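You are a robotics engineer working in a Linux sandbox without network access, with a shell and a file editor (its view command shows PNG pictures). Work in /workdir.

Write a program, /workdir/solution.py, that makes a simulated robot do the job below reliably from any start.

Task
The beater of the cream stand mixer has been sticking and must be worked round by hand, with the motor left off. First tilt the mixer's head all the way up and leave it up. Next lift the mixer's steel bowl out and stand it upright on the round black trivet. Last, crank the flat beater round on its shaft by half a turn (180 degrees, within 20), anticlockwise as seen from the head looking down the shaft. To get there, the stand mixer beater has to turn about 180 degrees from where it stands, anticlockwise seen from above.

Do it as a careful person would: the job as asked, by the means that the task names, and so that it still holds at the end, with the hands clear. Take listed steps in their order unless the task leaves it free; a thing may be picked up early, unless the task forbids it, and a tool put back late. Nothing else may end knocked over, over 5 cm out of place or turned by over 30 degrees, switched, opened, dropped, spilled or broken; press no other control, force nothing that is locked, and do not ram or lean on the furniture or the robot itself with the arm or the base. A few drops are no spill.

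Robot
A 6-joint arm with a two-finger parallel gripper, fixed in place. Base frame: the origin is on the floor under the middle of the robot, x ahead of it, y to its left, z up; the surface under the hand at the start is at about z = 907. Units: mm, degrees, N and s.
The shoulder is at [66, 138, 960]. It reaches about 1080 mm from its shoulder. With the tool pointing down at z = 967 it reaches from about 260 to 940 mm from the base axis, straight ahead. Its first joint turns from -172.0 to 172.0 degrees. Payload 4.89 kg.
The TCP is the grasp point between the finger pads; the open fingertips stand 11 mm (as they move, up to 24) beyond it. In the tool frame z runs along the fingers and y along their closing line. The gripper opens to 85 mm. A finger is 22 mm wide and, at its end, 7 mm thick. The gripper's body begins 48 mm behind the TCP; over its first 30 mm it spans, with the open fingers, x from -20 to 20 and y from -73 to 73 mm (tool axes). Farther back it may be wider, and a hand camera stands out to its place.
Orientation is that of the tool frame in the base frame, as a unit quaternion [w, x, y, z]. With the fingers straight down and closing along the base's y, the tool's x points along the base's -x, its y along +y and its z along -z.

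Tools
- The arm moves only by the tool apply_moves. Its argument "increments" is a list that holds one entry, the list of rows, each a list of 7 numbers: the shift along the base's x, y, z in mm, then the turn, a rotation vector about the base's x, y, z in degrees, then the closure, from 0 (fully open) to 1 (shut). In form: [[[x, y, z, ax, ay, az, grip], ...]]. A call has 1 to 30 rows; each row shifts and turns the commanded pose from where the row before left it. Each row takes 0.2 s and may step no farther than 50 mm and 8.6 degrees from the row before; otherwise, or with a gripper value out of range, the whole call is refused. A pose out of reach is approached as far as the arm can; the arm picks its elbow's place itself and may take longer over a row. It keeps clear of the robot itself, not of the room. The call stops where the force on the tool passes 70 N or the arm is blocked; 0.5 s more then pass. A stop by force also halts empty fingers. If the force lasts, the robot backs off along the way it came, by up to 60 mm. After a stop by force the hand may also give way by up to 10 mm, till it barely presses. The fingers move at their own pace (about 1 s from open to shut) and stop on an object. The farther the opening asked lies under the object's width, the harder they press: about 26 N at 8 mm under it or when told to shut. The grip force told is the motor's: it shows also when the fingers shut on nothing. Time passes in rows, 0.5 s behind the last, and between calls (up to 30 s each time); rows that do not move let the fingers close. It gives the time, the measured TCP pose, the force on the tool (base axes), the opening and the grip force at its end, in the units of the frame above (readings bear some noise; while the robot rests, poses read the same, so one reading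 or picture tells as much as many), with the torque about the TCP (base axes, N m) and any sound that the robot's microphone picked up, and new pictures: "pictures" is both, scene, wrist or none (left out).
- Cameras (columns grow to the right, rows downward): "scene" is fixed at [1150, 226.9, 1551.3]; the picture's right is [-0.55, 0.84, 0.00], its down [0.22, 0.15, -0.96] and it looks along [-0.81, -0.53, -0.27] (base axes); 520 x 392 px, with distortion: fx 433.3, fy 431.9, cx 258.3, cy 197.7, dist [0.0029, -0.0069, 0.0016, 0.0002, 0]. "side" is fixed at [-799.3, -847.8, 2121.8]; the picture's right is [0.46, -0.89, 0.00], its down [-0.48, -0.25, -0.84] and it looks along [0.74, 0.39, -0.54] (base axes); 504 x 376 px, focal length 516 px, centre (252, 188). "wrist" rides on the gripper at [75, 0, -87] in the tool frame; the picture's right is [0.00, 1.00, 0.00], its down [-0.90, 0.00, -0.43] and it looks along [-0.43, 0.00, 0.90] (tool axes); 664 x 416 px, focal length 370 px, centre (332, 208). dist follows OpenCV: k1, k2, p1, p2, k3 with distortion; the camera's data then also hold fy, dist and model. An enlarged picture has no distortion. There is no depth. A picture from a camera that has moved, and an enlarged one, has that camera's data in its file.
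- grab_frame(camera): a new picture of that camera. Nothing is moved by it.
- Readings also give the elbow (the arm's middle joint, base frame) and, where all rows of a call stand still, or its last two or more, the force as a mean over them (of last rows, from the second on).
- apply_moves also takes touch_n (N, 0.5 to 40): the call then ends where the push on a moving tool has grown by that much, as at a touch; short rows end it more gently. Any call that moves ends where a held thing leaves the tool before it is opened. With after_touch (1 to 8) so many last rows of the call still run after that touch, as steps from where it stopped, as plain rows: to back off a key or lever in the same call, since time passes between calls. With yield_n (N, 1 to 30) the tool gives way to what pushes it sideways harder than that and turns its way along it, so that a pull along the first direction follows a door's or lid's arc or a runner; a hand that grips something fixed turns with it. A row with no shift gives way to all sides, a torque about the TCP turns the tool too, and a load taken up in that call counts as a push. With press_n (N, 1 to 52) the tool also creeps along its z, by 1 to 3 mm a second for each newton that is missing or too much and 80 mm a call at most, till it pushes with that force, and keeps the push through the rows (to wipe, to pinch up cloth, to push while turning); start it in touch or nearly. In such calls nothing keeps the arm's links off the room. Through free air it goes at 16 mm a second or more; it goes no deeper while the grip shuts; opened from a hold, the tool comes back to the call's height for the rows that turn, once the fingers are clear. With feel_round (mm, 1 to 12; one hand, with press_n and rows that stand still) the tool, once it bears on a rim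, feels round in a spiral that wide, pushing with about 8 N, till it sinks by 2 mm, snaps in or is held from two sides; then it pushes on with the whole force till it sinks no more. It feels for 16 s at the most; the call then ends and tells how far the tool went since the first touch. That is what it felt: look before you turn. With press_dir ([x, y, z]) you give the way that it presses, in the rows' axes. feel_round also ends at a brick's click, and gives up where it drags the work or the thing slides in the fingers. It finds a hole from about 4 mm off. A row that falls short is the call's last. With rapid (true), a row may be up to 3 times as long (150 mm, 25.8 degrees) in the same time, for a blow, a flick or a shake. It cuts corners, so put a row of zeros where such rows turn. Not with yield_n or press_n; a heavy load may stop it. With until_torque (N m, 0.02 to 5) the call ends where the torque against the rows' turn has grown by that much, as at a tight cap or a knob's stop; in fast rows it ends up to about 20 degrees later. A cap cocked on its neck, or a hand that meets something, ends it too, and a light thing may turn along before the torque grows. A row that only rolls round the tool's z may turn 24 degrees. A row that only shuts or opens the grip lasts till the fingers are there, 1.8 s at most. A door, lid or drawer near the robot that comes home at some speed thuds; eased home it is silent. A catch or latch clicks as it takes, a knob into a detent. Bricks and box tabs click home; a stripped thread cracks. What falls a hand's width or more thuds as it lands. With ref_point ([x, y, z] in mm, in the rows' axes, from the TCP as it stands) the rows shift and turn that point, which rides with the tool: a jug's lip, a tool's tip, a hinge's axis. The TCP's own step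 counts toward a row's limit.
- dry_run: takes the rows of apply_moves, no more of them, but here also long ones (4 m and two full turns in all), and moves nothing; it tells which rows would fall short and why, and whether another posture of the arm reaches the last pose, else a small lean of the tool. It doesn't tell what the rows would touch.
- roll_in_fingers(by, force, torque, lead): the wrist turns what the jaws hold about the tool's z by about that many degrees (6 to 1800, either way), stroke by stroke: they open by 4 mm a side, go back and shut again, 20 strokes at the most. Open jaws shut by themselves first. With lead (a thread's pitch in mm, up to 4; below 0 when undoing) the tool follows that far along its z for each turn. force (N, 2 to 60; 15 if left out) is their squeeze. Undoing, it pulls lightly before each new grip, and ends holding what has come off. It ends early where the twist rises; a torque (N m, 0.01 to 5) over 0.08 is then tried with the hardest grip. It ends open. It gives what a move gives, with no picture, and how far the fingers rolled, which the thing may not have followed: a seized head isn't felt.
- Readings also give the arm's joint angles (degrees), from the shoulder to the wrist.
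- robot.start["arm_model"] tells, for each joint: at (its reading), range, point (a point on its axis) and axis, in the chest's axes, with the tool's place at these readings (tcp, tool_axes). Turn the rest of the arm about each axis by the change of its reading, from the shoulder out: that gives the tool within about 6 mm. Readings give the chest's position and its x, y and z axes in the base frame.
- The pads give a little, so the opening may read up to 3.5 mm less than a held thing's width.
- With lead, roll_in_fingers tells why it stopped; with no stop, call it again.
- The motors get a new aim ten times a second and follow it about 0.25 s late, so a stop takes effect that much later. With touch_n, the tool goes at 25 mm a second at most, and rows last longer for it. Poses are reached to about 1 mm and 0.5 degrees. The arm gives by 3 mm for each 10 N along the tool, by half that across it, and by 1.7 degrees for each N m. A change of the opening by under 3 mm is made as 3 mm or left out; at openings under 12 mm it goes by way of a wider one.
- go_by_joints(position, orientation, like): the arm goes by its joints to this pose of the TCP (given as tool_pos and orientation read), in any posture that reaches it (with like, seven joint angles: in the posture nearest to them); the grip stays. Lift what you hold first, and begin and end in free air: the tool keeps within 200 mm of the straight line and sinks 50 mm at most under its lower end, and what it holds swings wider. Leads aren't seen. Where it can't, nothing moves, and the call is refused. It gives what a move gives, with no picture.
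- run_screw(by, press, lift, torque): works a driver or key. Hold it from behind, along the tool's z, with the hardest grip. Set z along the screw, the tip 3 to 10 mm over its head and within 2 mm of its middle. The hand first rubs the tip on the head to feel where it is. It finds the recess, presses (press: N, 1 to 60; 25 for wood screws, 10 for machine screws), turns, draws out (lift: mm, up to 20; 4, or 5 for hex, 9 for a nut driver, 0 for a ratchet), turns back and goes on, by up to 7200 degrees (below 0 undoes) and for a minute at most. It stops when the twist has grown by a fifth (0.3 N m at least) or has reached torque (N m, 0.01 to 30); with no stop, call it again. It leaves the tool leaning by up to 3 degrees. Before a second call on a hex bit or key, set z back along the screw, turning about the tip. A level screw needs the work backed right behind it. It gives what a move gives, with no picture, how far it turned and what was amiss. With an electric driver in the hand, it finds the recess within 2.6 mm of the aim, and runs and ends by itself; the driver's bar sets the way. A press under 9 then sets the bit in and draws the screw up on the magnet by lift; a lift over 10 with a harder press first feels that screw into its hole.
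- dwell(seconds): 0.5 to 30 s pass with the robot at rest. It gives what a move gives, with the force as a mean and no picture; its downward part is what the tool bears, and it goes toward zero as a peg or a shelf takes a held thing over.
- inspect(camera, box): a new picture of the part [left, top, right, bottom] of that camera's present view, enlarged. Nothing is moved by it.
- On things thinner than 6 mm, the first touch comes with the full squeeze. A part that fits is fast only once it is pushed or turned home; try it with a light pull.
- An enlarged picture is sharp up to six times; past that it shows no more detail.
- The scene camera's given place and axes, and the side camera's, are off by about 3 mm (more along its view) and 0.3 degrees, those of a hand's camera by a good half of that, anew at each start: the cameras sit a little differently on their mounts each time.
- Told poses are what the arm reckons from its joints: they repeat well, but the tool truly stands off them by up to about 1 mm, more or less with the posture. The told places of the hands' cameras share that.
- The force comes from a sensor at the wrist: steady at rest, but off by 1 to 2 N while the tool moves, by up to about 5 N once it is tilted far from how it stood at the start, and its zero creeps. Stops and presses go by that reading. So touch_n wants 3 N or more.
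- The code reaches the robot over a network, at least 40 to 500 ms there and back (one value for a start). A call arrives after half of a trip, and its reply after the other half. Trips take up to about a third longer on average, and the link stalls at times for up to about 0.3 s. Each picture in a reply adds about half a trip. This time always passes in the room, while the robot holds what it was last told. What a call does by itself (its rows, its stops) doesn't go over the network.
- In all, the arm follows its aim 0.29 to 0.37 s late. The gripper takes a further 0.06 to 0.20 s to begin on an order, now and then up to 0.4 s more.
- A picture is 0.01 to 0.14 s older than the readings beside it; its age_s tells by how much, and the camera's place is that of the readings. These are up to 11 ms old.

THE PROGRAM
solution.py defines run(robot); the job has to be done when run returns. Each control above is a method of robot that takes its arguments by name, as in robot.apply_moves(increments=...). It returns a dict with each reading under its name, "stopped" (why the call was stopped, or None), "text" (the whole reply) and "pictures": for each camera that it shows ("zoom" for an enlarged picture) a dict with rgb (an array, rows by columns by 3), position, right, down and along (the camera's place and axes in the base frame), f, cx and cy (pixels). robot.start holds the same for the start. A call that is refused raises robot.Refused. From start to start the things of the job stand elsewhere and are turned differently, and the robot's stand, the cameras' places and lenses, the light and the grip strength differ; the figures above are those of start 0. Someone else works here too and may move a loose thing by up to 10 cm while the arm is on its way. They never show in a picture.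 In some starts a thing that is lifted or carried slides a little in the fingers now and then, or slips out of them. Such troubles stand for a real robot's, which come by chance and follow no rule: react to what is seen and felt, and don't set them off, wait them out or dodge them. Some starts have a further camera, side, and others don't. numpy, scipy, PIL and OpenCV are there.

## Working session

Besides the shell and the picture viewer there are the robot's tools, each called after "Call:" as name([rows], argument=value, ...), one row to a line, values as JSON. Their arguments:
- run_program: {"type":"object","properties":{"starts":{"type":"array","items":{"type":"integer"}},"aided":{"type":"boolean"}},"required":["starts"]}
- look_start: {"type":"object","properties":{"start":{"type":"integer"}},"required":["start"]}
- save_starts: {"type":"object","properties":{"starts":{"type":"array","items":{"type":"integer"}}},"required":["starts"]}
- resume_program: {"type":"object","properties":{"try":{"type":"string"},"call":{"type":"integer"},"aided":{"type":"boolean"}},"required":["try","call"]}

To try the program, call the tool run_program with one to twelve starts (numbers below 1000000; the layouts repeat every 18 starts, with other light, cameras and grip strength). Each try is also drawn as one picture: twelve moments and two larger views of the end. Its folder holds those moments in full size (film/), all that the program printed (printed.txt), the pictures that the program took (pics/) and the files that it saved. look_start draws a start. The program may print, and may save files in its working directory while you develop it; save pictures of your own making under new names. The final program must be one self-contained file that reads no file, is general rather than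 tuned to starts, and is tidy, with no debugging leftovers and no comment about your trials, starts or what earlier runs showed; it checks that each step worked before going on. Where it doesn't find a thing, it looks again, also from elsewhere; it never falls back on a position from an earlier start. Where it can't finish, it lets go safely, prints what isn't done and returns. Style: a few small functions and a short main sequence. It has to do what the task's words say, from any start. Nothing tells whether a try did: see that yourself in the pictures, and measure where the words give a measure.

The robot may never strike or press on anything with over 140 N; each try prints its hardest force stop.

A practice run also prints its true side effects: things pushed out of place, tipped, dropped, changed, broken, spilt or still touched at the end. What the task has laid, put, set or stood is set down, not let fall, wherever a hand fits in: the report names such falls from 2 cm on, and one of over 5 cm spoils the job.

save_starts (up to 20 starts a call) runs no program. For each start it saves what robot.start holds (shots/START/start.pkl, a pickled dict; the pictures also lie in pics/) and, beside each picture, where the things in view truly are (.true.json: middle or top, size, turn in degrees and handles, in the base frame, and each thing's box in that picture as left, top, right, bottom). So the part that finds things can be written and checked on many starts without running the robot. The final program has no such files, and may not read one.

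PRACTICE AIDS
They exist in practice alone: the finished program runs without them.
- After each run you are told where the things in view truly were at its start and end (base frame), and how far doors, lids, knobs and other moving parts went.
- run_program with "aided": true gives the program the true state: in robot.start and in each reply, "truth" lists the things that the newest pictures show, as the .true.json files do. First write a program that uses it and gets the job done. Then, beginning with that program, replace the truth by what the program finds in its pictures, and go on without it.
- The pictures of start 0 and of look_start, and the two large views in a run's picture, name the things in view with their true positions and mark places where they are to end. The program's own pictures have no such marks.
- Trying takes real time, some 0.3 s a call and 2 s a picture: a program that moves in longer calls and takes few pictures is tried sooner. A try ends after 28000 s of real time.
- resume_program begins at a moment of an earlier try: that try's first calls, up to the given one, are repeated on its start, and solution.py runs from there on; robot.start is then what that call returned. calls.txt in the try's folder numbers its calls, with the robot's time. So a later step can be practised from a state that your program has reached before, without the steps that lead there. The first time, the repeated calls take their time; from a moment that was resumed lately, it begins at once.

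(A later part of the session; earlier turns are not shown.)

View /workdir/t.png

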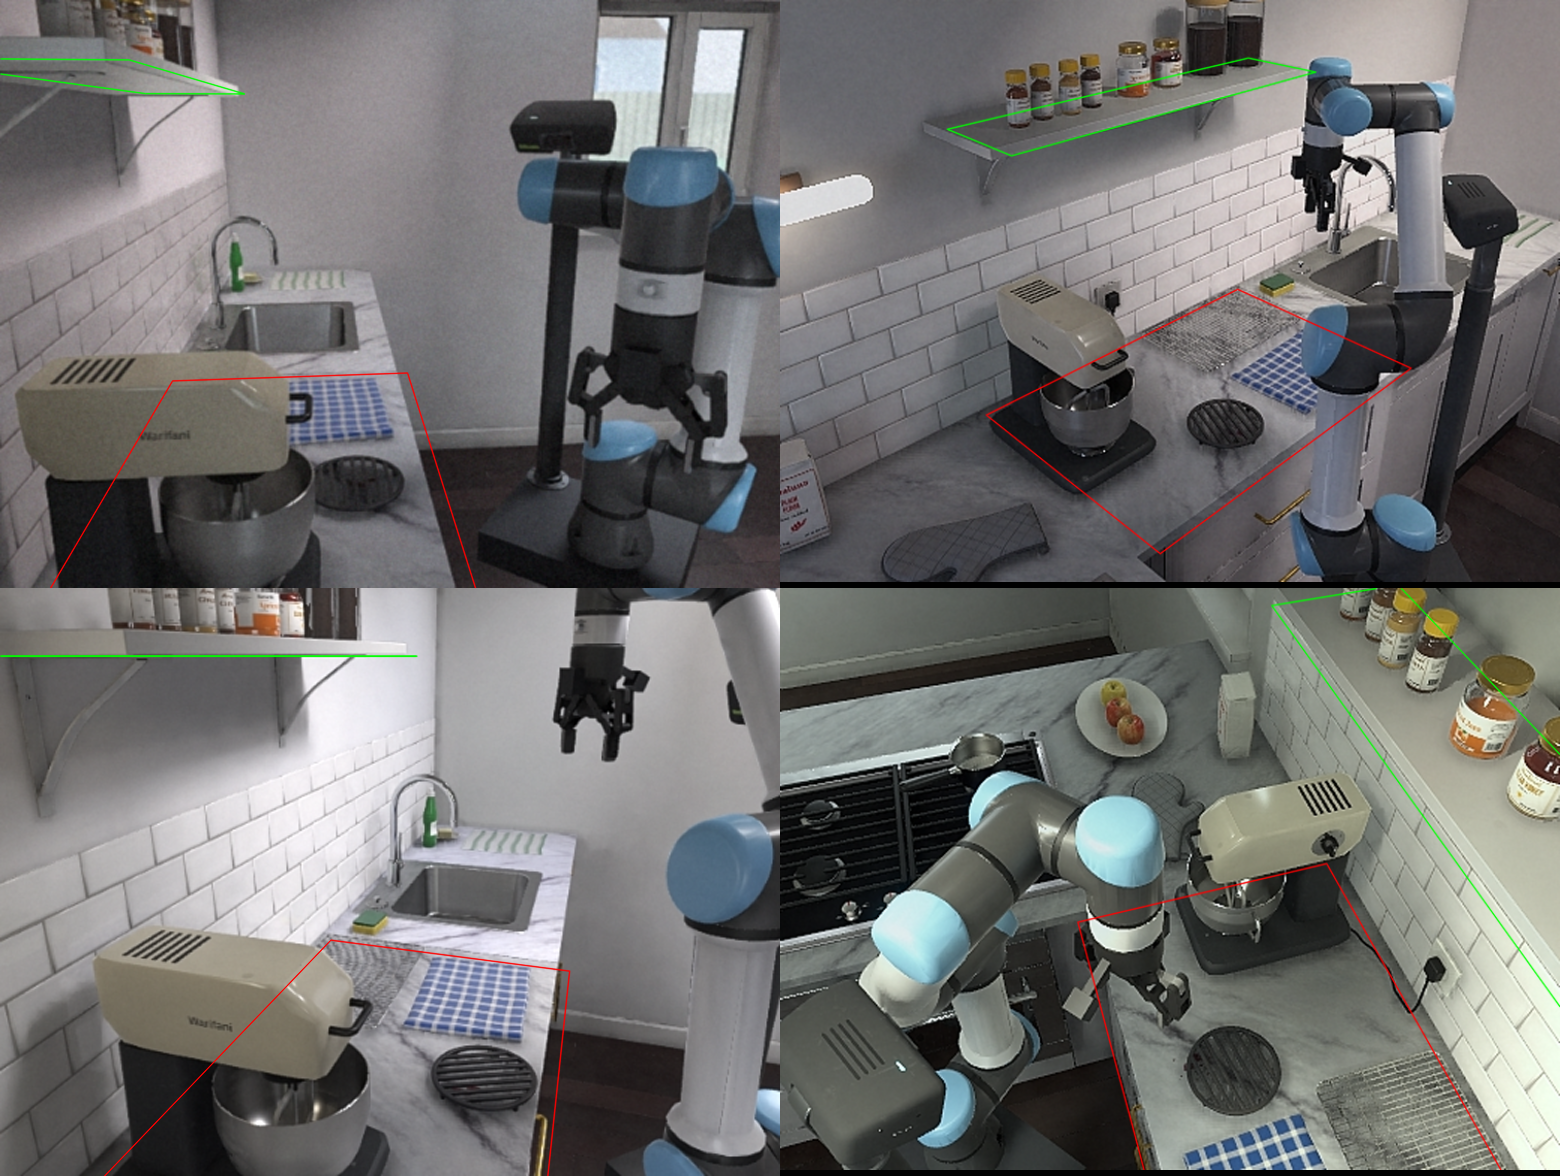

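Call:
run_program(starts=[1,2,3,4,6,7,8,9], aided=true)

```text
start 1: the program ran to its end; ended at 77 s after 46 calls; force stops 0; side effects: none; picture: runs/011_start1/film.png
truly, at the start (base frame, mm): stand mixer head middle [752.0, -261.0, 1196.0], turned to -0.0 degrees (shut 0.0, open 50.0); mixer bowl middle [678.0, -224.0, 1026.0], turned -130.0 degrees; trivet top [368.0, -314.0, 929.0], turned 83.0 degrees; stand mixer beater middle [690.0, -210.0, 1038.0], turned to 0.0 degrees (shut 0.0, open 180.0)
truly, at the end (base frame, mm): stand mixer head middle [818.0, -316.0, 1272.0], turned to 50.0 degrees (shut 0.0, open 50.0); mixer bowl middle [353.0, -315.0, 1004.0], turned -152.0 degrees; trivet top [368.0, -314.0, 929.0], turned 83.0 degrees; stand mixer beater middle [685.0, -205.0, 1232.0], turned to 0.0 degrees (shut 0.0, open 180.0); stand mixer middle [744.0, -255.0, 1023.0], turned -130.0 degrees; stand mixer speed dial middle [809.0, -404.0, 1217.0], turned to 0.0 degrees (shut 0.0, open 120.0); trivet middle [368.0, -314.0, 920.0], turned 83.0 degrees; oven glove middle [885.0, 90.0, 925.0], turned 30.0 degrees
truly, parts that move: stand mixer head turns from 0 (shut) to 50 (open) degrees: -0 at the start, -0 to 50 on the way, 50 at the end; stand mixer beater turns from 0 (shut) to 180 (open) degrees: 0 at the start, 0 to 0 on the way, 0 at the end; stand mixer speed dial turns from 0 (shut) to 120 (open) degrees: 0 at the start, 0 to 0 on the way, 0 at the end; wall unit top drawer slides from 0 (shut) to 420 (open) mm: 0 at the start, 0 to 0 on the way, 0 at the end
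t', 'centre': [368.0, -314.0, 920.0], 'size': [180.0, 180.0, 18.0], 'yaw': 83.0, 'tilt': 0, 'foot_top_z': [911.0, 929.0]} {'name': 'mixer bowl', 'centre': [350.0, -320.0, 1043.0], 'size': [237.0, 200.0, 150.0], 'yaw': -157.0, 'tilt': 1, 'foot_top_z': [964.0, 1122.0], 'handles': [[247.0, -364.0, 1066.0]]}
down t 56.0 p [272.9, -294.0, 1069.4] F [0.2, -1.7, -1.5] T [-0.18, 0.47, 0.0] w 6.1 27.2 q [-86.4, 3.0, 0.0, 98.8, 55.7, 75.6, 7.9] stop stopped in row 11: the force on the tool changed by as much as was asked; the commanded pose now lies on the row's line, as far along as the tool got
height over nominal 0.40000000000009095
open t 57.5 p [272.8, -293.8, 1068.8] F [0.0, -1.3, 2.2] T [-0.1, 0.06, 0.02] w 31.9 0.0 q [-86.4, 3.3, 0.0, 98.7, 55.5, 75.7, 8.1] stop None
v11 t 60.0 p [260.6, -336.8, 1168.6] F [0.0, -0.8, 2.3] T [-0.13, 0.08, 0.0] w 31.9 0.1 q [-88.0, 7.4, 0.0, 79.4, 40.2, 76.9, 6.9] stop None
     {'r head': ([818.0, -316.0, 1272.0], 50.0), 'r bowl': ([353.0, -315.0, 1004.0], 0), 'trivet': ([368.0, -314.0, 920.0], 0), 'beater': ([685.0, -205.0, 1232.0], 0.0)}
v12 t 63.8 p [323.0, -276.1, 1279.2] F [-0.6, -0.2, -0.5] T [0.03, -0.1, 0.0] w 85.1 0.0 q [-66.1, -12.6, 0.0, 80.1, 65.1, 91.2, -26.0] stop None
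     {'r head': ([818.0, -316.0, 1272.0], 50.0), 'r bowl': ([353.0, -315.0, 1004.0], 0), 'trivet': ([368.0, -314.0, 920.0], 0), 'beater': ([685.0, -205.0, 1232.0], 0.0)}
pre flip t 66.0 p [422.6, -115.4, 1323.4] F [0.0, 0.1, -0.2] T [-0.02, -0.02, -0.01] w 85.1 0.0 q [-38.3, -11.7, 0.0, 72.8, 60.9, 90.1, 1.5] stop None
v13 t 71.0 p [570.8, -109.8, 1273.3] F [2.0, 3.4, 5.6] T [0.55, 0.63, -0.51] w 85.1 0.0 q [-16.2, -12.6, 0.0, 102.8, 0.3, -113.7, -0.3] stop None
     {'r head': ([818.0, -316.0, 1272.0], 50.0), 'r bowl': ([353.0, -315.0, 1004.0], 0), 'trivet': ([368.0, -314.0, 920.0], 0), 'beater': ([685.0, -205.0, 1232.0], 0.0)}
v14 t 73.0 p [605.2, -137.6, 1146.0] F [1.6, 2.6, 6.5] T [0.7, 0.62, -0.34] w 85.1 0.0 q [-19.6, -1.8, 0.0, 125.9, 53.4, -109.5, -6.4] stop None
     {'r head': ([818.0, -316.0, 1272.0], 50.0), 'r bowl': ([353.0, -315.0, 1004.0], 0), 'trivet': ([368.0, -314.0, 920.0], 0), 'beater': ([685.0, -205.0, 1232.0], 0.0)}
v15 t 76.8 p [605.4, -138.1, 1145.6] F [1.7, 2.6, 6.3] T [0.7, 0.59, -0.36] w 85.1 0.1 q [-19.9, -1.9, 0.0, 125.9, 53.1, -108.9, 83.4] stop None
     {'r head': ([818.0, -316.0, 1272.0], 50.0), 'r bowl': ([353.0, -315.0, 1004.0], 0), 'trivet': ([368.0, -314.0, 920.0], 0), 'beater': ([685.0, -205.0, 1232.0], 0.0)}

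start 2: the program ran to its end; ended at 82 s after 46 calls; force stops 0; side effects: none; picture: runs/011_start2/film.png
truly, at the start (base frame, mm): stand mixer head middle [735.0, -418.0, 1193.0], turned to -0.0 degrees (shut 0.0, open 50.0); mixer bowl middle [667.0, -371.0, 1023.0], turned -138.0 degrees; trivet top [365.0, -430.0, 926.0], turned 76.0 degrees; stand mixer beater middle [680.0, -358.0, 1035.0], turned to 0.0 degrees (shut 0.0, open 180.0)
truly, at the end (base frame, mm): stand mixer head middle [792.0, -481.0, 1269.0], turned to 50.0 degrees (shut 0.0, open 50.0); mixer bowl middle [682.0, -364.0, 1023.0], turned -148.0 degrees; trivet top [365.0, -430.0, 926.0], turned 76.0 degrees; stand mixer beater middle [676.0, -353.0, 1229.0], turned to 0.0 degrees (shut 0.0, open 180.0); stand mixer middle [728.0, -410.0, 1020.0], turned -138.0 degrees; stand mixer speed dial middle [772.0, -567.0, 1214.0], turned to 0.0 degrees (shut 0.0, open 120.0); trivet middle [365.0, -430.0, 917.0], turned 76.0 degrees; oven glove middle [914.0, -88.0, 922.0], turned 22.0 degrees
truly, parts that move: stand mixer head turns from 0 (shut) to 50 (open) degrees: -0 at the start, -0 to 50 on the way, 50 at the end; stand mixer beater turns from 0 (shut) to 180 (open) degrees: 0 at the start, 0 to 0 on the way, 0 at the end; stand mixer speed dial turns from 0 (shut) to 120 (open) degrees: 0 at the start, 0 to 0 on the way, 0 at the end; wall unit top drawer slides from 0 (shut) to 420 (open) mm: 0 at the start, 0 to 0 on the way, 0 at the end
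'r bowl': ([679.0, -366.0, 1023.0], 0), 'trivet': ([365.0, -430.0, 917.0], 0), 'beater': ([676.0, -353.0, 1229.0], 0.0)}
{'name': 'trivet', 'centre': [365.0, -430.0, 917.0], 'size': [180.0, 180.0, 18.0], 'yaw': 76.0, 'tilt': 0, 'foot_top_z': [908.0, 926.0]} {'name': 'mixer bowl', 'centre': [679.0, -366.0, 1023.0], 'size': [237.0, 200.0, 150.0], 'yaw': -141.0, 'tilt': 0, 'foot_top_z': [948.0, 1098.0], 'handles': [[591.0, -435.0, 1048.0]]}
down t 59.8 p [271.0, -401.3, 1046.1] F [1.5, 1.1, 0.4] T [-0.15, 0.22, 0.14] w 0.0 32.3 q [-88.9, 16.4, 0.0, 86.6, 57.2, 73.4, 9.7] stop None
height over nominal -19.90000000000009
open t 61.5 p [270.9, -401.3, 1046.1] F [1.4, 1.4, 0.5] T [-0.19, 0.21, 0.12] w 32.1 0.0 q [-88.9, 16.4, 0.0, 86.6, 57.3, 73.4, 9.7] stop None
v11 t 64.1 p [254.3, -442.6, 1146.4] F [1.7, 0.8, -0.5] T [-0.04, 0.2, 0.13] w 32.1 0.0 q [-90.5, 20.3, 0.0, 66.5, 40.9, 74.6, 8.5] stop None
     {'r head': ([792.0, -481.0, 1269.0], 50.0), 'r bowl': ([679.0, -366.0, 1023.0], 0), 'trivet': ([365.0, -430.0, 917.0], 0), 'beater': ([676.0, -353.0, 1229.0], 0.0)}
v12 t 67.7 p [326.2, -386.4, 1276.5] F [-0.1, 0.0, -0.5] T [0.02, -0.02, 0.01] w 84.8 0.1 q [-71.4, -0.7, 0.0, 70.1, 66.9, 91.1, -23.6] stop None
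     {'r head': ([792.0, -481.0, 1269.0], 50.0), 'r bowl': ([679.0, -366.0, 1023.0], 0), 'trivet': ([365.0, -430.0, 917.0], 0), 'beater': ([676.0, -353.0, 1229.0], 0.0)}
pre flip t 70.2 p [427.7, -229.1, 1319.4] F [-0.5, -0.3, -0.5] T [0.06, -0.08, 0.01] w 84.8 0.1 q [-49.8, -5.0, 0.0, 68.0, 63.0, 90.2, -1.8] stop None
v13 t 75.1 p [575.9, -243.1, 1269.7] F [0.9, -0.1, -1.9] T [-0.07, -0.25, -0.02] w 84.8 0.1 q [-32.2, -8.0, 0.0, 99.6, 1.7, -105.5, 0.1] stop None
     {'r head': ([792.0, -481.0, 1269.0], 50.0), 'r bowl': ([679.0, -366.0, 1023.0], 0), 'trivet': ([365.0, -430.0, 917.0], 0), 'beater': ([676.0, -353.0, 1229.0], 0.0)}
v14 t 77.3 p [606.7, -276.3, 1143.0] F [1.7, -0.2, -2.9] T [-0.18, -0.39, -0.08] w 84.8 0.1 q [-34.3, 3.7, 0.0, 120.5, 52.6, -103.1, -4.2] stop None
     {'r head': ([792.0, -481.0, 1269.0], 50.0), 'r bowl': ([679.0, -366.0, 1023.0], 0), 'trivet': ([365.0, -430.0, 917.0], 0), 'beater': ([676.0, -353.0, 1229.0], 0.0)}
v15 t 81.3 p [606.6, -275.9, 1143.1] F [1.4, 0.0, -2.6] T [-0.14, -0.37, -0.09] w 84.8 0.1 q [-34.3, 3.7, 0.0, 120.6, 52.7, -102.9, 85.7] stop None
     {'r head': ([792.0, -481.0, 1269.0], 50.0), 'r bowl': ([682.0, -364.0, 1023.0], 0), 'trivet': ([365.0, -430.0, 917.0], 0), 'beater': ([676.0, -353.0, 1229.0], 0.0)}

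start 3: the program ran to its end; ended at 70 s after 46 calls; force stops 0; side effects: none; picture: runs/011_start3/film.png
truly, at the start (base frame, mm): stand mixer head middle [748.0, -309.0, 1202.0], turned to -0.0 degrees (shut 0.0, open 50.0); mixer bowl middle [675.0, -269.0, 1032.0], turned -132.0 degrees; trivet top [326.0, -354.0, 934.0], turned 162.0 degrees; stand mixer beater middle [687.0, -255.0, 1043.0], turned to 0.0 degrees (shut 0.0, open 180.0)
truly, at the end (base frame, mm): stand mixer head middle [811.0, -366.0, 1278.0], turned to 50.0 degrees (shut 0.0, open 50.0); mixer bowl middle [312.0, -357.0, 1009.0], turned -161.0 degrees; trivet top [326.0, -354.0, 934.0], turned 162.0 degrees; stand mixer beater middle [682.0, -250.0, 1238.0], turned to 0.0 degrees (shut 0.0, open 180.0); stand mixer middle [739.0, -302.0, 1028.0], turned -132.0 degrees; stand mixer speed dial middle [799.0, -454.0, 1222.0], turned to 0.0 degrees (shut 0.0, open 120.0); trivet middle [326.0, -354.0, 925.0], turned 162.0 degrees; oven glove middle [879.0, 64.0, 930.0], turned 28.0 degrees
truly, parts that move: stand mixer head turns from 0 (shut) to 50 (open) degrees: -0 at the start, -0 to 50 on the way, 50 at the end; stand mixer beater turns from 0 (shut) to 180 (open) degrees: 0 at the start, 0 to 0 on the way, 0 at the end; stand mixer speed dial turns from 0 (shut) to 120 (open) degrees: 0 at the start, 0 to 0 on the way, 0 at the end; wall unit top drawer slides from 0 (shut) to 420 (open) mm: 0 at the start, 0 to 0 on the way, 0 at the end
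326.0, -354.0, 925.0], 'size': [180.0, 180.0, 18.0], 'yaw': 162.0, 'tilt': 0, 'foot_top_z': [916.0, 934.0]} {'name': 'mixer bowl', 'centre': [309.0, -358.0, 1051.0], 'size': [237.0, 200.0, 150.0], 'yaw': -163.0, 'tilt': 2, 'foot_top_z': [971.0, 1130.0], 'handles': [[201.0, -391.0, 1072.0]]}
down t 51.3 p [232.5, -323.6, 1073.8] F [-0.9, -0.2, -4.8] T [0.31, 0.4, -0.01] w 5.6 41.0 q [-93.2, 4.2, 0.0, 96.9, 54.5, 76.5, 7.0] stop stopped in row 10: the force on the tool changed by as much as was asked; the commanded pose now lies on the row's line, as far along as the tool got
height over nominal -0.20000000000004547
open t 52.5 p [232.5, -323.7, 1073.8] F [-1.2, -0.9, -0.2] T [0.13, -0.11, -0.08] w 32.0 0.0 q [-93.2, 4.2, 0.0, 96.9, 54.5, 76.5, 7.0] stop None
v11 t 54.8 p [216.1, -365.1, 1174.1] F [-1.3, -0.5, -0.7] T [0.14, -0.13, -0.1] w 32.0 0.1 q [-94.8, 8.6, 0.0, 77.2, 39.1, 77.6, 6.0] stop None
     {'r head': ([811.0, -366.0, 1278.0], 50.0), 'r bowl': ([312.0, -357.0, 1009.0], 0), 'trivet': ([326.0, -354.0, 925.0], 0), 'beater': ([682.0, -250.0, 1238.0], 0.0)}
v12 t 58.0 p [282.8, -315.1, 1283.4] F [-0.6, -0.4, -0.8] T [0.06, -0.09, -0.01] w 85.2 0.1 q [-74.2, -11.7, 0.0, 78.7, 64.4, 91.2, -32.0] stop None
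     {'r head': ([811.0, -366.0, 1278.0], 50.0), 'r bowl': ([312.0, -357.0, 1009.0], 0), 'trivet': ([326.0, -354.0, 925.0], 0), 'beater': ([682.0, -250.0, 1238.0], 0.0)}
pre flip t 60.3 p [423.3, -151.6, 1327.3] F [-0.2, -0.6, 0.0] T [0.07, -0.03, -0.02] w 85.2 0.1 q [-42.6, -9.8, 0.0, 70.7, 61.0, 90.0, -0.7] stop None
v13 t 65.1 p [572.2, -152.3, 1278.0] F [2.8, 0.1, 2.3] T [0.22, 0.2, -0.28] w 85.2 0.1 q [-22.2, -12.0, 0.0, 101.7, -0.2, -109.7, 0.0] stop None
     {'r head': ([811.0, -366.0, 1278.0], 50.0), 'r bowl': ([312.0, -357.0, 1009.0], 0), 'trivet': ([326.0, -354.0, 925.0], 0), 'beater': ([682.0, -250.0, 1238.0], 0.0)}
v14 t 66.8 p [606.1, -180.9, 1150.9] F [2.6, -0.4, 1.5] T [0.14, -0.02, -0.2] w 85.2 0.1 q [-24.9, -1.2, 0.0, 124.4, 52.2, -106.3, -5.3] stop None
     {'r head': ([811.0, -366.0, 1278.0], 50.0), 'r bowl': ([312.0, -357.0, 1009.0], 0), 'trivet': ([326.0, -354.0, 925.0], 0), 'beater': ([682.0, -250.0, 1238.0], 0.0)}
v15 t 70.2 p [606.4, -182.1, 1151.0] F [2.5, 0.5, 1.4] T [0.14, -0.01, -0.3] w 85.2 0.1 q [-25.3, -1.2, 0.0, 124.5, 52.3, -105.7, 84.8] stop None
     {'r head': ([811.0, -366.0, 1278.0], 50.0), 'r bowl': ([312.0, -357.0, 1009.0], 0), 'trivet': ([326.0, -354.0, 925.0], 0), 'beater': ([682.0, -250.0, 1238.0], 0.0)}

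start 4: the program ran to its end; ended at 71 s after 46 calls; force stops 0; side effects: none; picture: runs/011_start4/film.png
truly, at the start (base frame, mm): stand mixer head middle [737.0, -379.0, 1193.0], turned to -0.0 degrees (shut 0.0, open 50.0); mixer bowl middle [668.0, -333.0, 1023.0], turned -137.0 degrees; trivet top [399.0, -421.0, 926.0], turned -139.0 degrees; stand mixer beater middle [681.0, -320.0, 1035.0], turned to 0.0 degrees (shut 0.0, open 180.0)
truly, at the end (base frame, mm): stand mixer head middle [795.0, -441.0, 1269.0], turned to 50.0 degrees (shut 0.0, open 50.0); mixer bowl middle [386.0, -426.0, 1001.0], turned -160.0 degrees; trivet top [399.0, -421.0, 926.0], turned -139.0 degrees; stand mixer beater middle [677.0, -315.0, 1229.0], turned to 0.0 degrees (shut 0.0, open 180.0); stand mixer middle [729.0, -371.0, 1020.0], turned -137.0 degrees; stand mixer speed dial middle [776.0, -527.0, 1214.0], turned to 0.0 degrees (shut 0.0, open 120.0); trivet middle [399.0, -421.0, 917.0], turned -139.0 degrees; oven glove middle [899.0, -19.0, 922.0], turned 23.0 degrees
truly, parts that move: stand mixer head turns from 0 (shut) to 50 (open) degrees: -0 at the start, -0 to 50 on the way, 50 at the end; stand mixer beater turns from 0 (shut) to 180 (open) degrees: 0 at the start, 0 to 0 on the way, 0 at the end; stand mixer speed dial turns from 0 (shut) to 120 (open) degrees: 0 at the start, 0 to 0 on the way, 0 at the end; wall unit top drawer slides from 0 (shut) to 420 (open) mm: 0 at the start, 0 to 0 on the way, 0 at the end
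'trivet', 'centre': [399.0, -421.0, 917.0], 'size': [180.0, 180.0, 18.0], 'yaw': -139.0, 'tilt': 0, 'foot_top_z': [908.0, 926.0]} {'name': 'mixer bowl', 'centre': [382.0, -426.0, 1044.0], 'size': [237.0, 200.0, 150.0], 'yaw': -162.0, 'tilt': 2, 'foot_top_z': [963.0, 1124.0], 'handles': [[275.0, -462.0, 1064.0]]}
down t 51.4 p [304.3, -393.7, 1063.5] F [0.3, -0.8, -4.6] T [0.09, 0.45, 0.03] w 5.0 37.3 q [-85.0, 16.6, 0.0, 83.8, 55.1, 72.0, 11.4] stop stopped in row 11: the force on the tool changed by as much as was asked; the commanded pose now lies on the row's line, as far along as the tool got
height over nominal -2.5
open t 52.8 p [304.6, -393.8, 1064.0] F [0.0, -0.7, 0.5] T [-0.03, 0.02, 0.05] w 32.0 0.1 q [-84.9, 16.6, 0.0, 83.7, 55.0, 72.0, 11.4] stop None
v11 t 55.1 p [290.1, -435.8, 1163.9] F [-0.1, 0.3, -0.1] T [-0.03, 0.0, -0.02] w 32.0 0.1 q [-86.6, 21.3, 0.0, 62.6, 38.3, 73.2, 10.2] stop None
     {'r head': ([795.0, -441.0, 1269.0], 50.0), 'r bowl': ([386.0, -426.0, 1001.0], 0), 'trivet': ([399.0, -421.0, 917.0], 0), 'beater': ([677.0, -315.0, 1229.0], 0.0)}
v12 t 58.3 p [358.1, -377.6, 1276.2] F [-0.3, -0.2, -0.6] T [0.01, -0.06, -0.01] w 85.0 0.1 q [-67.4, 1.3, 0.0, 68.1, 66.3, 90.8, -20.3] stop None
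     {'r head': ([795.0, -441.0, 1269.0], 50.0), 'r bowl': ([386.0, -426.0, 1001.0], 0), 'trivet': ([399.0, -421.0, 917.0], 0), 'beater': ([677.0, -315.0, 1229.0], 0.0)}
pre flip t 60.4 p [427.1, -195.4, 1319.9] F [0.1, -0.4, -0.3] T [0.06, -0.01, 0.0] w 85.0 0.1 q [-46.5, -7.5, 0.0, 70.2, 63.1, 90.6, 0.5] stop None
v13 t 65.3 p [576.3, -207.3, 1269.6] F [1.3, 0.2, 2.3] T [0.28, 0.26, -0.23] w 85.0 0.1 q [-27.3, -9.0, 0.0, 100.6, 1.7, -109.6, -0.1] stop None
     {'r head': ([795.0, -441.0, 1269.0], 50.0), 'r bowl': ([386.0, -426.0, 1001.0], 0), 'trivet': ([399.0, -421.0, 917.0], 0), 'beater': ([677.0, -315.0, 1229.0], 0.0)}
v14 t 67.0 p [605.9, -239.6, 1143.6] F [0.9, -0.2, 2.8] T [0.29, 0.24, -0.16] w 85.0 0.0 q [-30.5, 2.1, 0.0, 122.4, 53.3, -105.3, -5.2] stop None
     {'r head': ([795.0, -441.0, 1269.0], 50.0), 'r bowl': ([386.0, -426.0, 1001.0], 0), 'trivet': ([399.0, -421.0, 917.0], 0), 'beater': ([677.0, -315.0, 1229.0], 0.0)}
v15 t 70.6 p [605.6, -239.8, 1141.9] F [1.2, -0.2, 2.7] T [0.32, 0.23, -0.2] w 85.0 0.0 q [-30.4, 2.1, 0.0, 122.2, 52.6, -105.6, 84.9] stop None
     {'r head': ([795.0, -441.0, 1269.0], 50.0), 'r bowl': ([386.0, -426.0, 1001.0], 0), 'trivet': ([399.0, -421.0, 917.0], 0), 'beater': ([677.0, -315.0, 1229.0], 0.0)}

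start 6: the program ran to its end; ended at 70 s after 46 calls; force stops 0; side effects: none; picture: runs/011_start6/film.png
truly, at the start (base frame, mm): stand mixer head middle [694.0, -416.0, 1205.0], turned to -0.0 degrees (shut 0.0, open 50.0); mixer bowl middle [629.0, -364.0, 1035.0], turned -141.0 degrees; trivet top [331.0, -415.0, 937.0], turned -73.0 degrees; stand mixer beater middle [643.0, -353.0, 1047.0], turned to 0.0 degrees (shut 0.0, open 180.0)
truly, at the end (base frame, mm): stand mixer head middle [748.0, -482.0, 1281.0], turned to 50.0 degrees (shut 0.0, open 50.0); mixer bowl middle [321.0, -409.0, 1013.0], turned -158.0 degrees; trivet top [331.0, -415.0, 937.0], turned -73.0 degrees; stand mixer beater middle [639.0, -347.0, 1241.0], turned to 0.0 degrees (shut 0.0, open 180.0); stand mixer middle [687.0, -407.0, 1031.0], turned -141.0 degrees; stand mixer speed dial middle [722.0, -567.0, 1226.0], turned to 0.0 degrees (shut 0.0, open 120.0); trivet middle [331.0, -415.0, 928.0], turned -73.0 degrees; oven glove middle [883.0, -68.0, 934.0], turned 19.0 degrees
truly, parts that move: stand mixer head turns from 0 (shut) to 50 (open) degrees: -0 at the start, -0 to 50 on the way, 50 at the end; stand mixer beater turns from 0 (shut) to 180 (open) degrees: 0 at the start, 0 to 0 on the way, 0 at the end; stand mixer speed dial turns from 0 (shut) to 120 (open) degrees: 0 at the start, 0 to 0 on the way, 0 at the end; wall unit top drawer slides from 0 (shut) to 420 (open) mm: 0 at the start, 0 to 0 on the way, 0 at the end
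[331.0, -415.0, 928.0], 'size': [180.0, 180.0, 18.0], 'yaw': -73.0, 'tilt': 0, 'foot_top_z': [919.0, 937.0]} {'name': 'mixer bowl', 'centre': [311.0, -412.0, 1044.0], 'size': [237.0, 200.0, 150.0], 'yaw': -165.0, 'tilt': 6, 'foot_top_z': [958.0, 1131.0], 'handles': [[204.0, -442.0, 1071.0]]}
down t 50.9 p [240.0, -378.7, 1078.3] F [1.0, 0.4, -1.8] T [-0.21, 0.32, 0.01] w 5.5 20.8 q [-93.7, 10.1, 0.0, 89.6, 54.3, 73.2, 9.0] stop stopped in row 11: the force on the tool changed by as much as was asked; the commanded pose now lies on the row's line, as far along as the tool got
height over nominal 1.2999999999999545
open t 52.4 p [240.2, -378.8, 1078.2] F [0.2, 1.1, 1.3] T [-0.2, 0.03, -0.02] w 31.9 0.0 q [-93.4, 10.6, 0.0, 89.1, 53.9, 73.6, 9.8] stop None
v11 t 54.8 p [221.1, -418.6, 1178.6] F [-0.1, 1.0, 1.2] T [-0.18, 0.05, -0.05] w 31.9 0.1 q [-95.1, 15.2, 0.0, 68.5, 37.7, 74.8, 8.6] stop None
     {'r head': ([748.0, -482.0, 1281.0], 50.0), 'r bowl': ([321.0, -409.0, 1013.0], 0), 'trivet': ([331.0, -415.0, 928.0], 0), 'beater': ([639.0, -347.0, 1241.0], 0.0)}
v12 t 57.9 p [293.2, -369.2, 1286.6] F [-0.8, 0.1, -0.1] T [-0.03, -0.1, 0.0] w 85.2 0.1 q [-74.9, -4.7, 0.0, 72.3, 65.2, 91.2, -23.6] stop None
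     {'r head': ([748.0, -482.0, 1281.0], 50.0), 'r bowl': ([321.0, -409.0, 1013.0], 0), 'trivet': ([331.0, -415.0, 928.0], 0), 'beater': ([639.0, -347.0, 1241.0], 0.0)}
pre flip t 59.8 p [400.2, -209.0, 1330.8] F [-0.7, 0.1, -0.4] T [-0.02, -0.1, 0.01] w 85.2 0.1 q [-51.1, -8.8, 0.0, 69.3, 60.5, 90.0, -0.2] stop None
v13 t 64.7 p [546.1, -232.6, 1280.7] F [4.0, 0.0, -2.8] T [-0.11, -0.19, -0.35] w 85.2 0.1 q [-30.8, -11.2, 0.0, 100.7, -0.3, -110.5, 0.2] stop None
     {'r head': ([748.0, -482.0, 1281.0], 50.0), 'r bowl': ([321.0, -409.0, 1013.0], 0), 'trivet': ([331.0, -415.0, 928.0], 0), 'beater': ([639.0, -347.0, 1241.0], 0.0)}
v14 t 66.4 p [574.1, -266.6, 1154.8] F [3.1, 0.6, -2.8] T [-0.06, -0.34, -0.32] w 85.2 0.1 q [-34.1, -1.1, 0.0, 123.5, 51.0, -106.0, -5.6] stop None
     {'r head': ([748.0, -482.0, 1281.0], 50.0), 'r bowl': ([321.0, -409.0, 1013.0], 0), 'trivet': ([331.0, -415.0, 928.0], 0), 'beater': ([639.0, -347.0, 1241.0], 0.0)}
v15 t 69.9 p [574.1, -266.5, 1152.9] F [3.0, 0.7, -3.6] T [-0.13, -0.38, -0.31] w 85.2 0.1 q [-33.9, -1.0, 0.0, 123.4, 50.8, -106.4, 84.7] stop None
     {'r head': ([748.0, -482.0, 1281.0], 50.0), 'r bowl': ([321.0, -409.0, 1013.0], 0), 'trivet': ([331.0, -415.0, 928.0], 0), 'beater': ([639.0, -347.0, 1241.0], 0.0)}

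start 7: the program ran to its end; ended at 69 s after 46 calls; force stops 0; side effects: none; picture: runs/011_start7/film.png
truly, at the start (base frame, mm): stand mixer head middle [710.0, -264.0, 1197.0], turned to -0.0 degrees (shut 0.0, open 50.0); mixer bowl middle [635.0, -228.0, 1027.0], turned -129.0 degrees; trivet top [328.0, -351.0, 929.0], turned -164.0 degrees; stand mixer beater middle [647.0, -214.0, 1038.0], turned to 0.0 degrees (shut 0.0, open 180.0)
truly, at the end (base frame, mm): stand mixer head middle [776.0, -318.0, 1273.0], turned to 50.0 degrees (shut 0.0, open 50.0); mixer bowl middle [313.0, -351.0, 1004.0], turned -157.0 degrees; trivet top [328.0, -351.0, 929.0], turned -164.0 degrees; stand mixer beater middle [641.0, -209.0, 1233.0], turned to 0.0 degrees (shut 0.0, open 180.0); stand mixer middle [701.0, -258.0, 1023.0], turned -129.0 degrees; stand mixer speed dial middle [769.0, -406.0, 1217.0], turned to 0.0 degrees (shut 0.0, open 120.0); trivet middle [328.0, -351.0, 920.0], turned -164.0 degrees; oven glove middle [820.0, 115.0, 925.0], turned 31.0 degrees
truly, parts that move: stand mixer head turns from 0 (shut) to 50 (open) degrees: -0 at the start, -0 to 50 on the way, 50 at the end; stand mixer beater turns from 0 (shut) to 180 (open) degrees: 0 at the start, 0 to 0 on the way, 0 at the end; stand mixer speed dial turns from 0 (shut) to 120 (open) degrees: 0 at the start, 0 to 0 on the way, 0 at the end; wall unit top drawer slides from 0 (shut) to 420 (open) mm: 0 at the start, 0 to 0 on the way, 0 at the end
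 [328.0, -351.0, 920.0], 'size': [180.0, 180.0, 18.0], 'yaw': -164.0, 'tilt': 0, 'foot_top_z': [911.0, 929.0]} {'name': 'mixer bowl', 'centre': [310.0, -355.0, 1043.0], 'size': [237.0, 200.0, 150.0], 'yaw': -161.0, 'tilt': 1, 'foot_top_z': [964.0, 1121.0], 'handles': [[204.0, -392.0, 1066.0]]}
down t 49.9 p [234.0, -323.4, 1070.7] F [-2.2, -2.5, -4.5] T [0.26, 0.17, -0.16] w 5.9 26.6 q [-92.6, 4.4, 0.0, 97.1, 55.1, 77.0, 6.4] stop stopped in row 10: the force on the tool changed by as much as was asked; the commanded pose now lies on the row's line, as far along as the tool got
height over nominal 1.7000000000000455
open t 51.2 p [234.2, -323.0, 1070.0] F [-2.3, -1.9, -0.4] T [0.23, -0.24, -0.16] w 32.0 0.1 q [-92.6, 4.5, 0.0, 97.1, 55.0, 76.9, 6.5] stop None
v11 t 53.4 p [217.9, -364.4, 1170.2] F [-2.4, -2.5, -0.8] T [0.32, -0.27, -0.15] w 32.0 0.0 q [-94.1, 8.7, 0.0, 77.6, 39.6, 78.1, 5.4] stop None
     {'r head': ([776.0, -318.0, 1273.0], 50.0), 'r bowl': ([313.0, -351.0, 1004.0], 0), 'trivet': ([328.0, -351.0, 920.0], 0), 'beater': ([641.0, -209.0, 1233.0], 0.0)}
v12 t 56.6 p [281.6, -314.1, 1278.5] F [0.2, -0.2, -0.7] T [0.02, 0.02, 0.02] w 84.6 0.0 q [-74.0, -12.1, 0.0, 79.8, 65.2, 91.7, -35.0] stop None
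     {'r head': ([776.0, -318.0, 1273.0], 50.0), 'r bowl': ([313.0, -351.0, 1004.0], 0), 'trivet': ([328.0, -351.0, 920.0], 0), 'beater': ([641.0, -209.0, 1233.0], 0.0)}
pre flip t 58.8 p [377.4, -124.3, 1322.8] F [-0.4, -0.4, -0.4] T [0.06, -0.07, 0.03] w 84.6 0.1 q [-44.5, -17.1, 0.0, 76.7, 59.6, 90.0, -5.4] stop None
v13 t 63.6 p [525.9, -115.9, 1273.0] F [1.2, 0.4, 5.0] T [0.55, 0.55, -0.09] w 84.6 0.0 q [-21.2, -20.0, 0.0, 107.9, -2.3, -107.8, 0.0] stop None
     {'r head': ([776.0, -318.0, 1273.0], 50.0), 'r bowl': ([313.0, -351.0, 1004.0], 0), 'trivet': ([328.0, -351.0, 920.0], 0), 'beater': ([641.0, -209.0, 1233.0], 0.0)}
v14 t 65.2 p [560.4, -143.3, 1145.1] F [0.7, -0.2, 6.8] T [0.69, 0.67, 0.05] w 84.6 0.1 q [-24.3, -9.1, 0.0, 132.4, 51.9, -104.0, -4.4] stop None
     {'r head': ([776.0, -318.0, 1273.0], 50.0), 'r bowl': ([313.0, -351.0, 1004.0], 0), 'trivet': ([328.0, -351.0, 920.0], 0), 'beater': ([641.0, -209.0, 1233.0], 0.0)}
v15 t 68.7 p [560.1, -143.3, 1147.1] F [0.7, -0.1, 6.5] T [0.67, 0.66, 0.0] w 84.6 0.0 q [-24.4, -9.3, 0.0, 132.3, 51.7, -103.9, 85.3] stop None
     {'r head': ([776.0, -318.0, 1273.0], 50.0), 'r bowl': ([313.0, -351.0, 1004.0], 0), 'trivet': ([328.0, -351.0, 920.0], 0), 'beater': ([641.0, -209.0, 1233.0], 0.0)}

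start 8: the program ran to its end; ended at 76 s after 46 calls; force stops 0; side effects: none; picture: runs/011_start8/film.png
truly, at the start (base frame, mm): stand mixer head middle [696.0, -366.0, 1198.0], turned to -0.0 degrees (shut 0.0, open 50.0); mixer bowl middle [630.0, -315.0, 1028.0], turned -140.0 degrees; trivet top [271.0, -346.0, 930.0], turned 104.0 degrees; stand mixer beater middle [644.0, -304.0, 1040.0], turned to 0.0 degrees (shut 0.0, open 180.0)
truly, at the end (base frame, mm): stand mixer head middle [750.0, -432.0, 1274.0], turned to 50.0 degrees (shut 0.0, open 50.0); mixer bowl middle [257.0, -345.0, 1006.0], turned -166.0 degrees; trivet top [271.0, -346.0, 930.0], turned 104.0 degrees; stand mixer beater middle [640.0, -298.0, 1234.0], turned to 0.0 degrees (shut 0.0, open 180.0); stand mixer middle [689.0, -358.0, 1024.0], turned -140.0 degrees; stand mixer speed dial middle [726.0, -516.0, 1219.0], turned to 0.0 degrees (shut 0.0, open 120.0); trivet middle [271.0, -346.0, 921.0], turned 104.0 degrees; oven glove middle [879.0, -16.0, 927.0], turned 20.0 degrees
truly, parts that move: stand mixer head turns from 0 (shut) to 50 (open) degrees: -0 at the start, -0 to 50 on the way, 50 at the end; stand mixer beater turns from 0 (shut) to 180 (open) degrees: 0 at the start, 0 to 0 on the way, 0 at the end; stand mixer speed dial turns from 0 (shut) to 120 (open) degrees: 0 at the start, 0 to 0 on the way, 0 at the end; wall unit top drawer slides from 0 (shut) to 420 (open) mm: 0 at the start, 0 to 0 on the way, 0 at the end
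, -346.0, 921.0], 'size': [180.0, 180.0, 18.0], 'yaw': 104.0, 'tilt': 0, 'foot_top_z': [912.0, 930.0]} {'name': 'mixer bowl', 'centre': [253.0, -349.0, 1048.0], 'size': [237.0, 200.0, 150.0], 'yaw': -172.0, 'tilt': 2, 'foot_top_z': [969.0, 1128.0], 'handles': [[142.0, -365.0, 1070.0]]}
down t 54.7 p [183.9, -301.9, 1069.2] F [-0.7, -2.4, -4.5] T [0.33, 0.39, 0.05] w 6.0 38.6 q [-102.9, -2.2, 0.0, 103.9, 55.6, 77.1, 6.5] stop stopped in row 11: the force on the tool changed by as much as was asked; the commanded pose now lies on the row's line, as far along as the tool got
height over nominal -0.7999999999999545
open t 56.2 p [183.6, -302.4, 1068.7] F [-0.7, -2.6, 0.3] T [0.21, -0.05, 0.07] w 32.0 0.0 q [-102.9, -1.9, 0.0, 103.8, 55.4, 77.1, 6.6] stop None
v11 t 58.6 p [161.7, -340.8, 1169.3] F [-0.2, -3.1, 0.2] T [0.26, -0.01, 0.15] w 32.0 0.3 q [-104.4, 2.2, 0.0, 84.8, 40.5, 78.3, 5.5] stop None
     {'r head': ([750.0, -432.0, 1274.0], 50.0), 'r bowl': ([257.0, -345.0, 1006.0], 0), 'trivet': ([271.0, -346.0, 921.0], 0), 'beater': ([640.0, -298.0, 1234.0], 0.0)}
v12 t 62.2 p [233.9, -300.1, 1280.0] F [0.0, -0.4, -0.4] T [0.05, 0.01, 0.0] w 85.2 0.1 q [-81.4, -17.1, 0.0, 83.1, 63.6, 91.6, -31.0] stop None
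     {'r head': ([750.0, -432.0, 1274.0], 50.0), 'r bowl': ([257.0, -345.0, 1006.0], 0), 'trivet': ([271.0, -346.0, 921.0], 0), 'beater': ([640.0, -298.0, 1234.0], 0.0)}
pre flip t 64.5 p [397.8, -163.6, 1323.4] F [0.2, -0.7, -0.2] T [0.09, 0.01, 0.0] w 85.2 0.1 q [-46.8, -12.4, 0.0, 73.3, 60.8, 89.9, 3.7] stop None
v13 t 69.6 p [545.4, -184.7, 1273.8] F [-1.3, -1.2, -1.0] T [-0.09, -0.09, 0.28] w 85.2 0.0 q [-23.6, -12.1, 0.0, 102.3, 0.1, -116.7, -0.1] stop None
     {'r head': ([750.0, -432.0, 1274.0], 50.0), 'r bowl': ([257.0, -345.0, 1006.0], 0), 'trivet': ([271.0, -346.0, 921.0], 0), 'beater': ([640.0, -298.0, 1234.0], 0.0)}
v14 t 71.5 p [574.3, -218.8, 1147.1] F [-1.0, -1.8, -0.1] T [-0.06, 0.05, 0.32] w 85.2 0.1 q [-27.6, -1.7, 0.0, 125.8, 53.8, -111.9, -7.5] stop None
     {'r head': ([750.0, -432.0, 1274.0], 50.0), 'r bowl': ([257.0, -345.0, 1006.0], 0), 'trivet': ([271.0, -346.0, 921.0], 0), 'beater': ([640.0, -298.0, 1234.0], 0.0)}
v15 t 75.2 p [574.1, -218.7, 1146.6] F [-2.1, -1.4, -0.9] T [-0.13, 0.02, 0.4] w 85.2 0.2 q [-27.6, -1.8, 0.0, 125.9, 53.7, -111.7, 82.7] stop None
     {'r head': ([750.0, -432.0, 1274.0], 50.0), 'r bowl': ([257.0, -345.0, 1006.0], 0), 'trivet': ([271.0, -346.0, 921.0], 0), 'beater': ([640.0, -298.0, 1234.0], 0.0)}

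start 9: the program ran to its end; ended at 70 s after 46 calls; force stops 0; side effects: none; picture: runs/011_start9/film.png
truly, at the start (base frame, mm): stand mixer head middle [713.0, -344.0, 1200.0], turned to -0.0 degrees (shut 0.0, open 50.0); mixer bowl middle [645.0, -295.0, 1030.0], turned -139.0 degrees; trivet top [315.0, -343.0, 933.0], turned -147.0 degrees; stand mixer beater middle [659.0, -283.0, 1042.0], turned to 0.0 degrees (shut 0.0, open 180.0)
truly, at the end (base frame, mm): stand mixer head middle [769.0, -408.0, 1276.0], turned to 50.0 degrees (shut 0.0, open 50.0); mixer bowl middle [301.0, -346.0, 1008.0], turned -166.0 degrees; trivet top [315.0, -343.0, 933.0], turned -147.0 degrees; stand mixer beater middle [654.0, -278.0, 1236.0], turned to 0.0 degrees (shut 0.0, open 180.0); stand mixer middle [705.0, -336.0, 1027.0], turned -139.0 degrees; stand mixer speed dial middle [747.0, -493.0, 1221.0], turned to 0.0 degrees (shut 0.0, open 120.0); trivet middle [315.0, -343.0, 924.0], turned -147.0 degrees; oven glove middle [881.0, 10.0, 929.0], turned -159.0 degrees
truly, parts that move: stand mixer head turns from 0 (shut) to 50 (open) degrees: -0 at the start, -0 to 50 on the way, 50 at the end; stand mixer beater turns from 0 (shut) to 180 (open) degrees: 0 at the start, 0 to 0 on the way, 0 at the end; stand mixer speed dial turns from 0 (shut) to 120 (open) degrees: 0 at the start, 0 to 0 on the way, 0 at the end
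15.0, -343.0, 924.0], 'size': [180.0, 180.0, 18.0], 'yaw': -147.0, 'tilt': 0, 'foot_top_z': [915.0, 933.0]} {'name': 'mixer bowl', 'centre': [297.0, -347.0, 1051.0], 'size': [237.0, 200.0, 150.0], 'yaw': -168.0, 'tilt': 3, 'foot_top_z': [969.0, 1132.0], 'handles': [[187.0, -371.0, 1071.0]]}
down t 50.8 p [224.0, -305.8, 1070.9] F [-1.1, 0.4, -6.3] T [0.24, 0.33, -0.05] w 5.3 43.7 q [-95.7, 0.4, 0.0, 101.3, 55.7, 75.7, 8.3] stop stopped in row 11: the force on the tool changed by as much as was asked; the commanded pose now lies on the row's line, as far along as the tool got
height over nominal -2.099999999999909
open t 52.4 p [224.0, -305.8, 1071.0] F [-1.0, 0.3, -0.7] T [0.06, -0.19, -0.07] w 31.9 0.0 q [-95.8, 0.4, 0.0, 101.2, 55.7, 75.7, 8.3] stop None
v11 t 54.6 p [205.5, -346.5, 1171.6] F [-0.9, 0.7, -0.9] T [0.04, -0.19, -0.09] w 31.9 0.0 q [-97.4, 4.6, 0.0, 82.0, 40.5, 76.9, 7.1] stop None
     {'r head': ([769.0, -408.0, 1276.0], 50.0), 'r bowl': ([301.0, -346.0, 1008.0], 0), 'trivet': ([315.0, -343.0, 924.0], 0), 'beater': ([654.0, -278.0, 1236.0], 0.0)}
v12 t 57.7 p [275.6, -298.5, 1282.6] F [-0.5, 0.2, 0.3] T [-0.03, -0.09, -0.02] w 85.2 0.0 q [-74.8, -14.1, 0.0, 80.6, 63.8, 91.0, -26.1] stop None
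     {'r head': ([769.0, -408.0, 1276.0], 50.0), 'r bowl': ([301.0, -346.0, 1008.0], 0), 'trivet': ([315.0, -343.0, 924.0], 0), 'beater': ([654.0, -278.0, 1236.0], 0.0)}
pre flip t 60.0 p [408.0, -148.3, 1326.8] F [-0.5, -0.2, 0.2] T [0.01, -0.1, -0.01] w 85.2 0.0 q [-43.8, -11.7, 0.0, 72.2, 60.3, 90.0, 5.1] stop None
v13 t 65.0 p [556.8, -166.1, 1277.2] F [-0.8, -6.1, 3.0] T [0.32, 0.19, 0.61] w 85.2 0.0 q [-20.6, -11.1, 0.0, 101.0, -0.1, -118.3, 0.1] stop None
     {'r head': ([769.0, -408.0, 1276.0], 50.0), 'r bowl': ([301.0, -346.0, 1008.0], 0), 'trivet': ([315.0, -343.0, 924.0], 0), 'beater': ([654.0, -278.0, 1236.0], 0.0)}
v14 t 66.7 p [585.3, -199.4, 1150.2] F [-1.7, -6.6, 3.1] T [0.03, 0.25, 0.73] w 85.2 0.0 q [-25.0, -1.6, 0.0, 124.8, 52.7, -112.5, -7.8] stop None
     {'r head': ([769.0, -408.0, 1276.0], 50.0), 'r bowl': ([301.0, -346.0, 1008.0], 0), 'trivet': ([315.0, -343.0, 924.0], 0), 'beater': ([654.0, -278.0, 1236.0], 0.0)}
v15 t 70.2 p [587.1, -199.9, 1149.4] F [-1.7, -6.6, 3.1] T [0.02, 0.24, 0.74] w 85.2 0.0 q [-24.8, -1.2, 0.0, 124.4, 52.6, -113.0, 82.5] stop None
     {'r head': ([769.0, -408.0, 1276.0], 50.0), 'r bowl': ([301.0, -346.0, 1008.0], 0), 'trivet': ([315.0, -343.0, 924.0], 0), 'beater': ([654.0, -278.0, 1236.0], 0.0)}
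```

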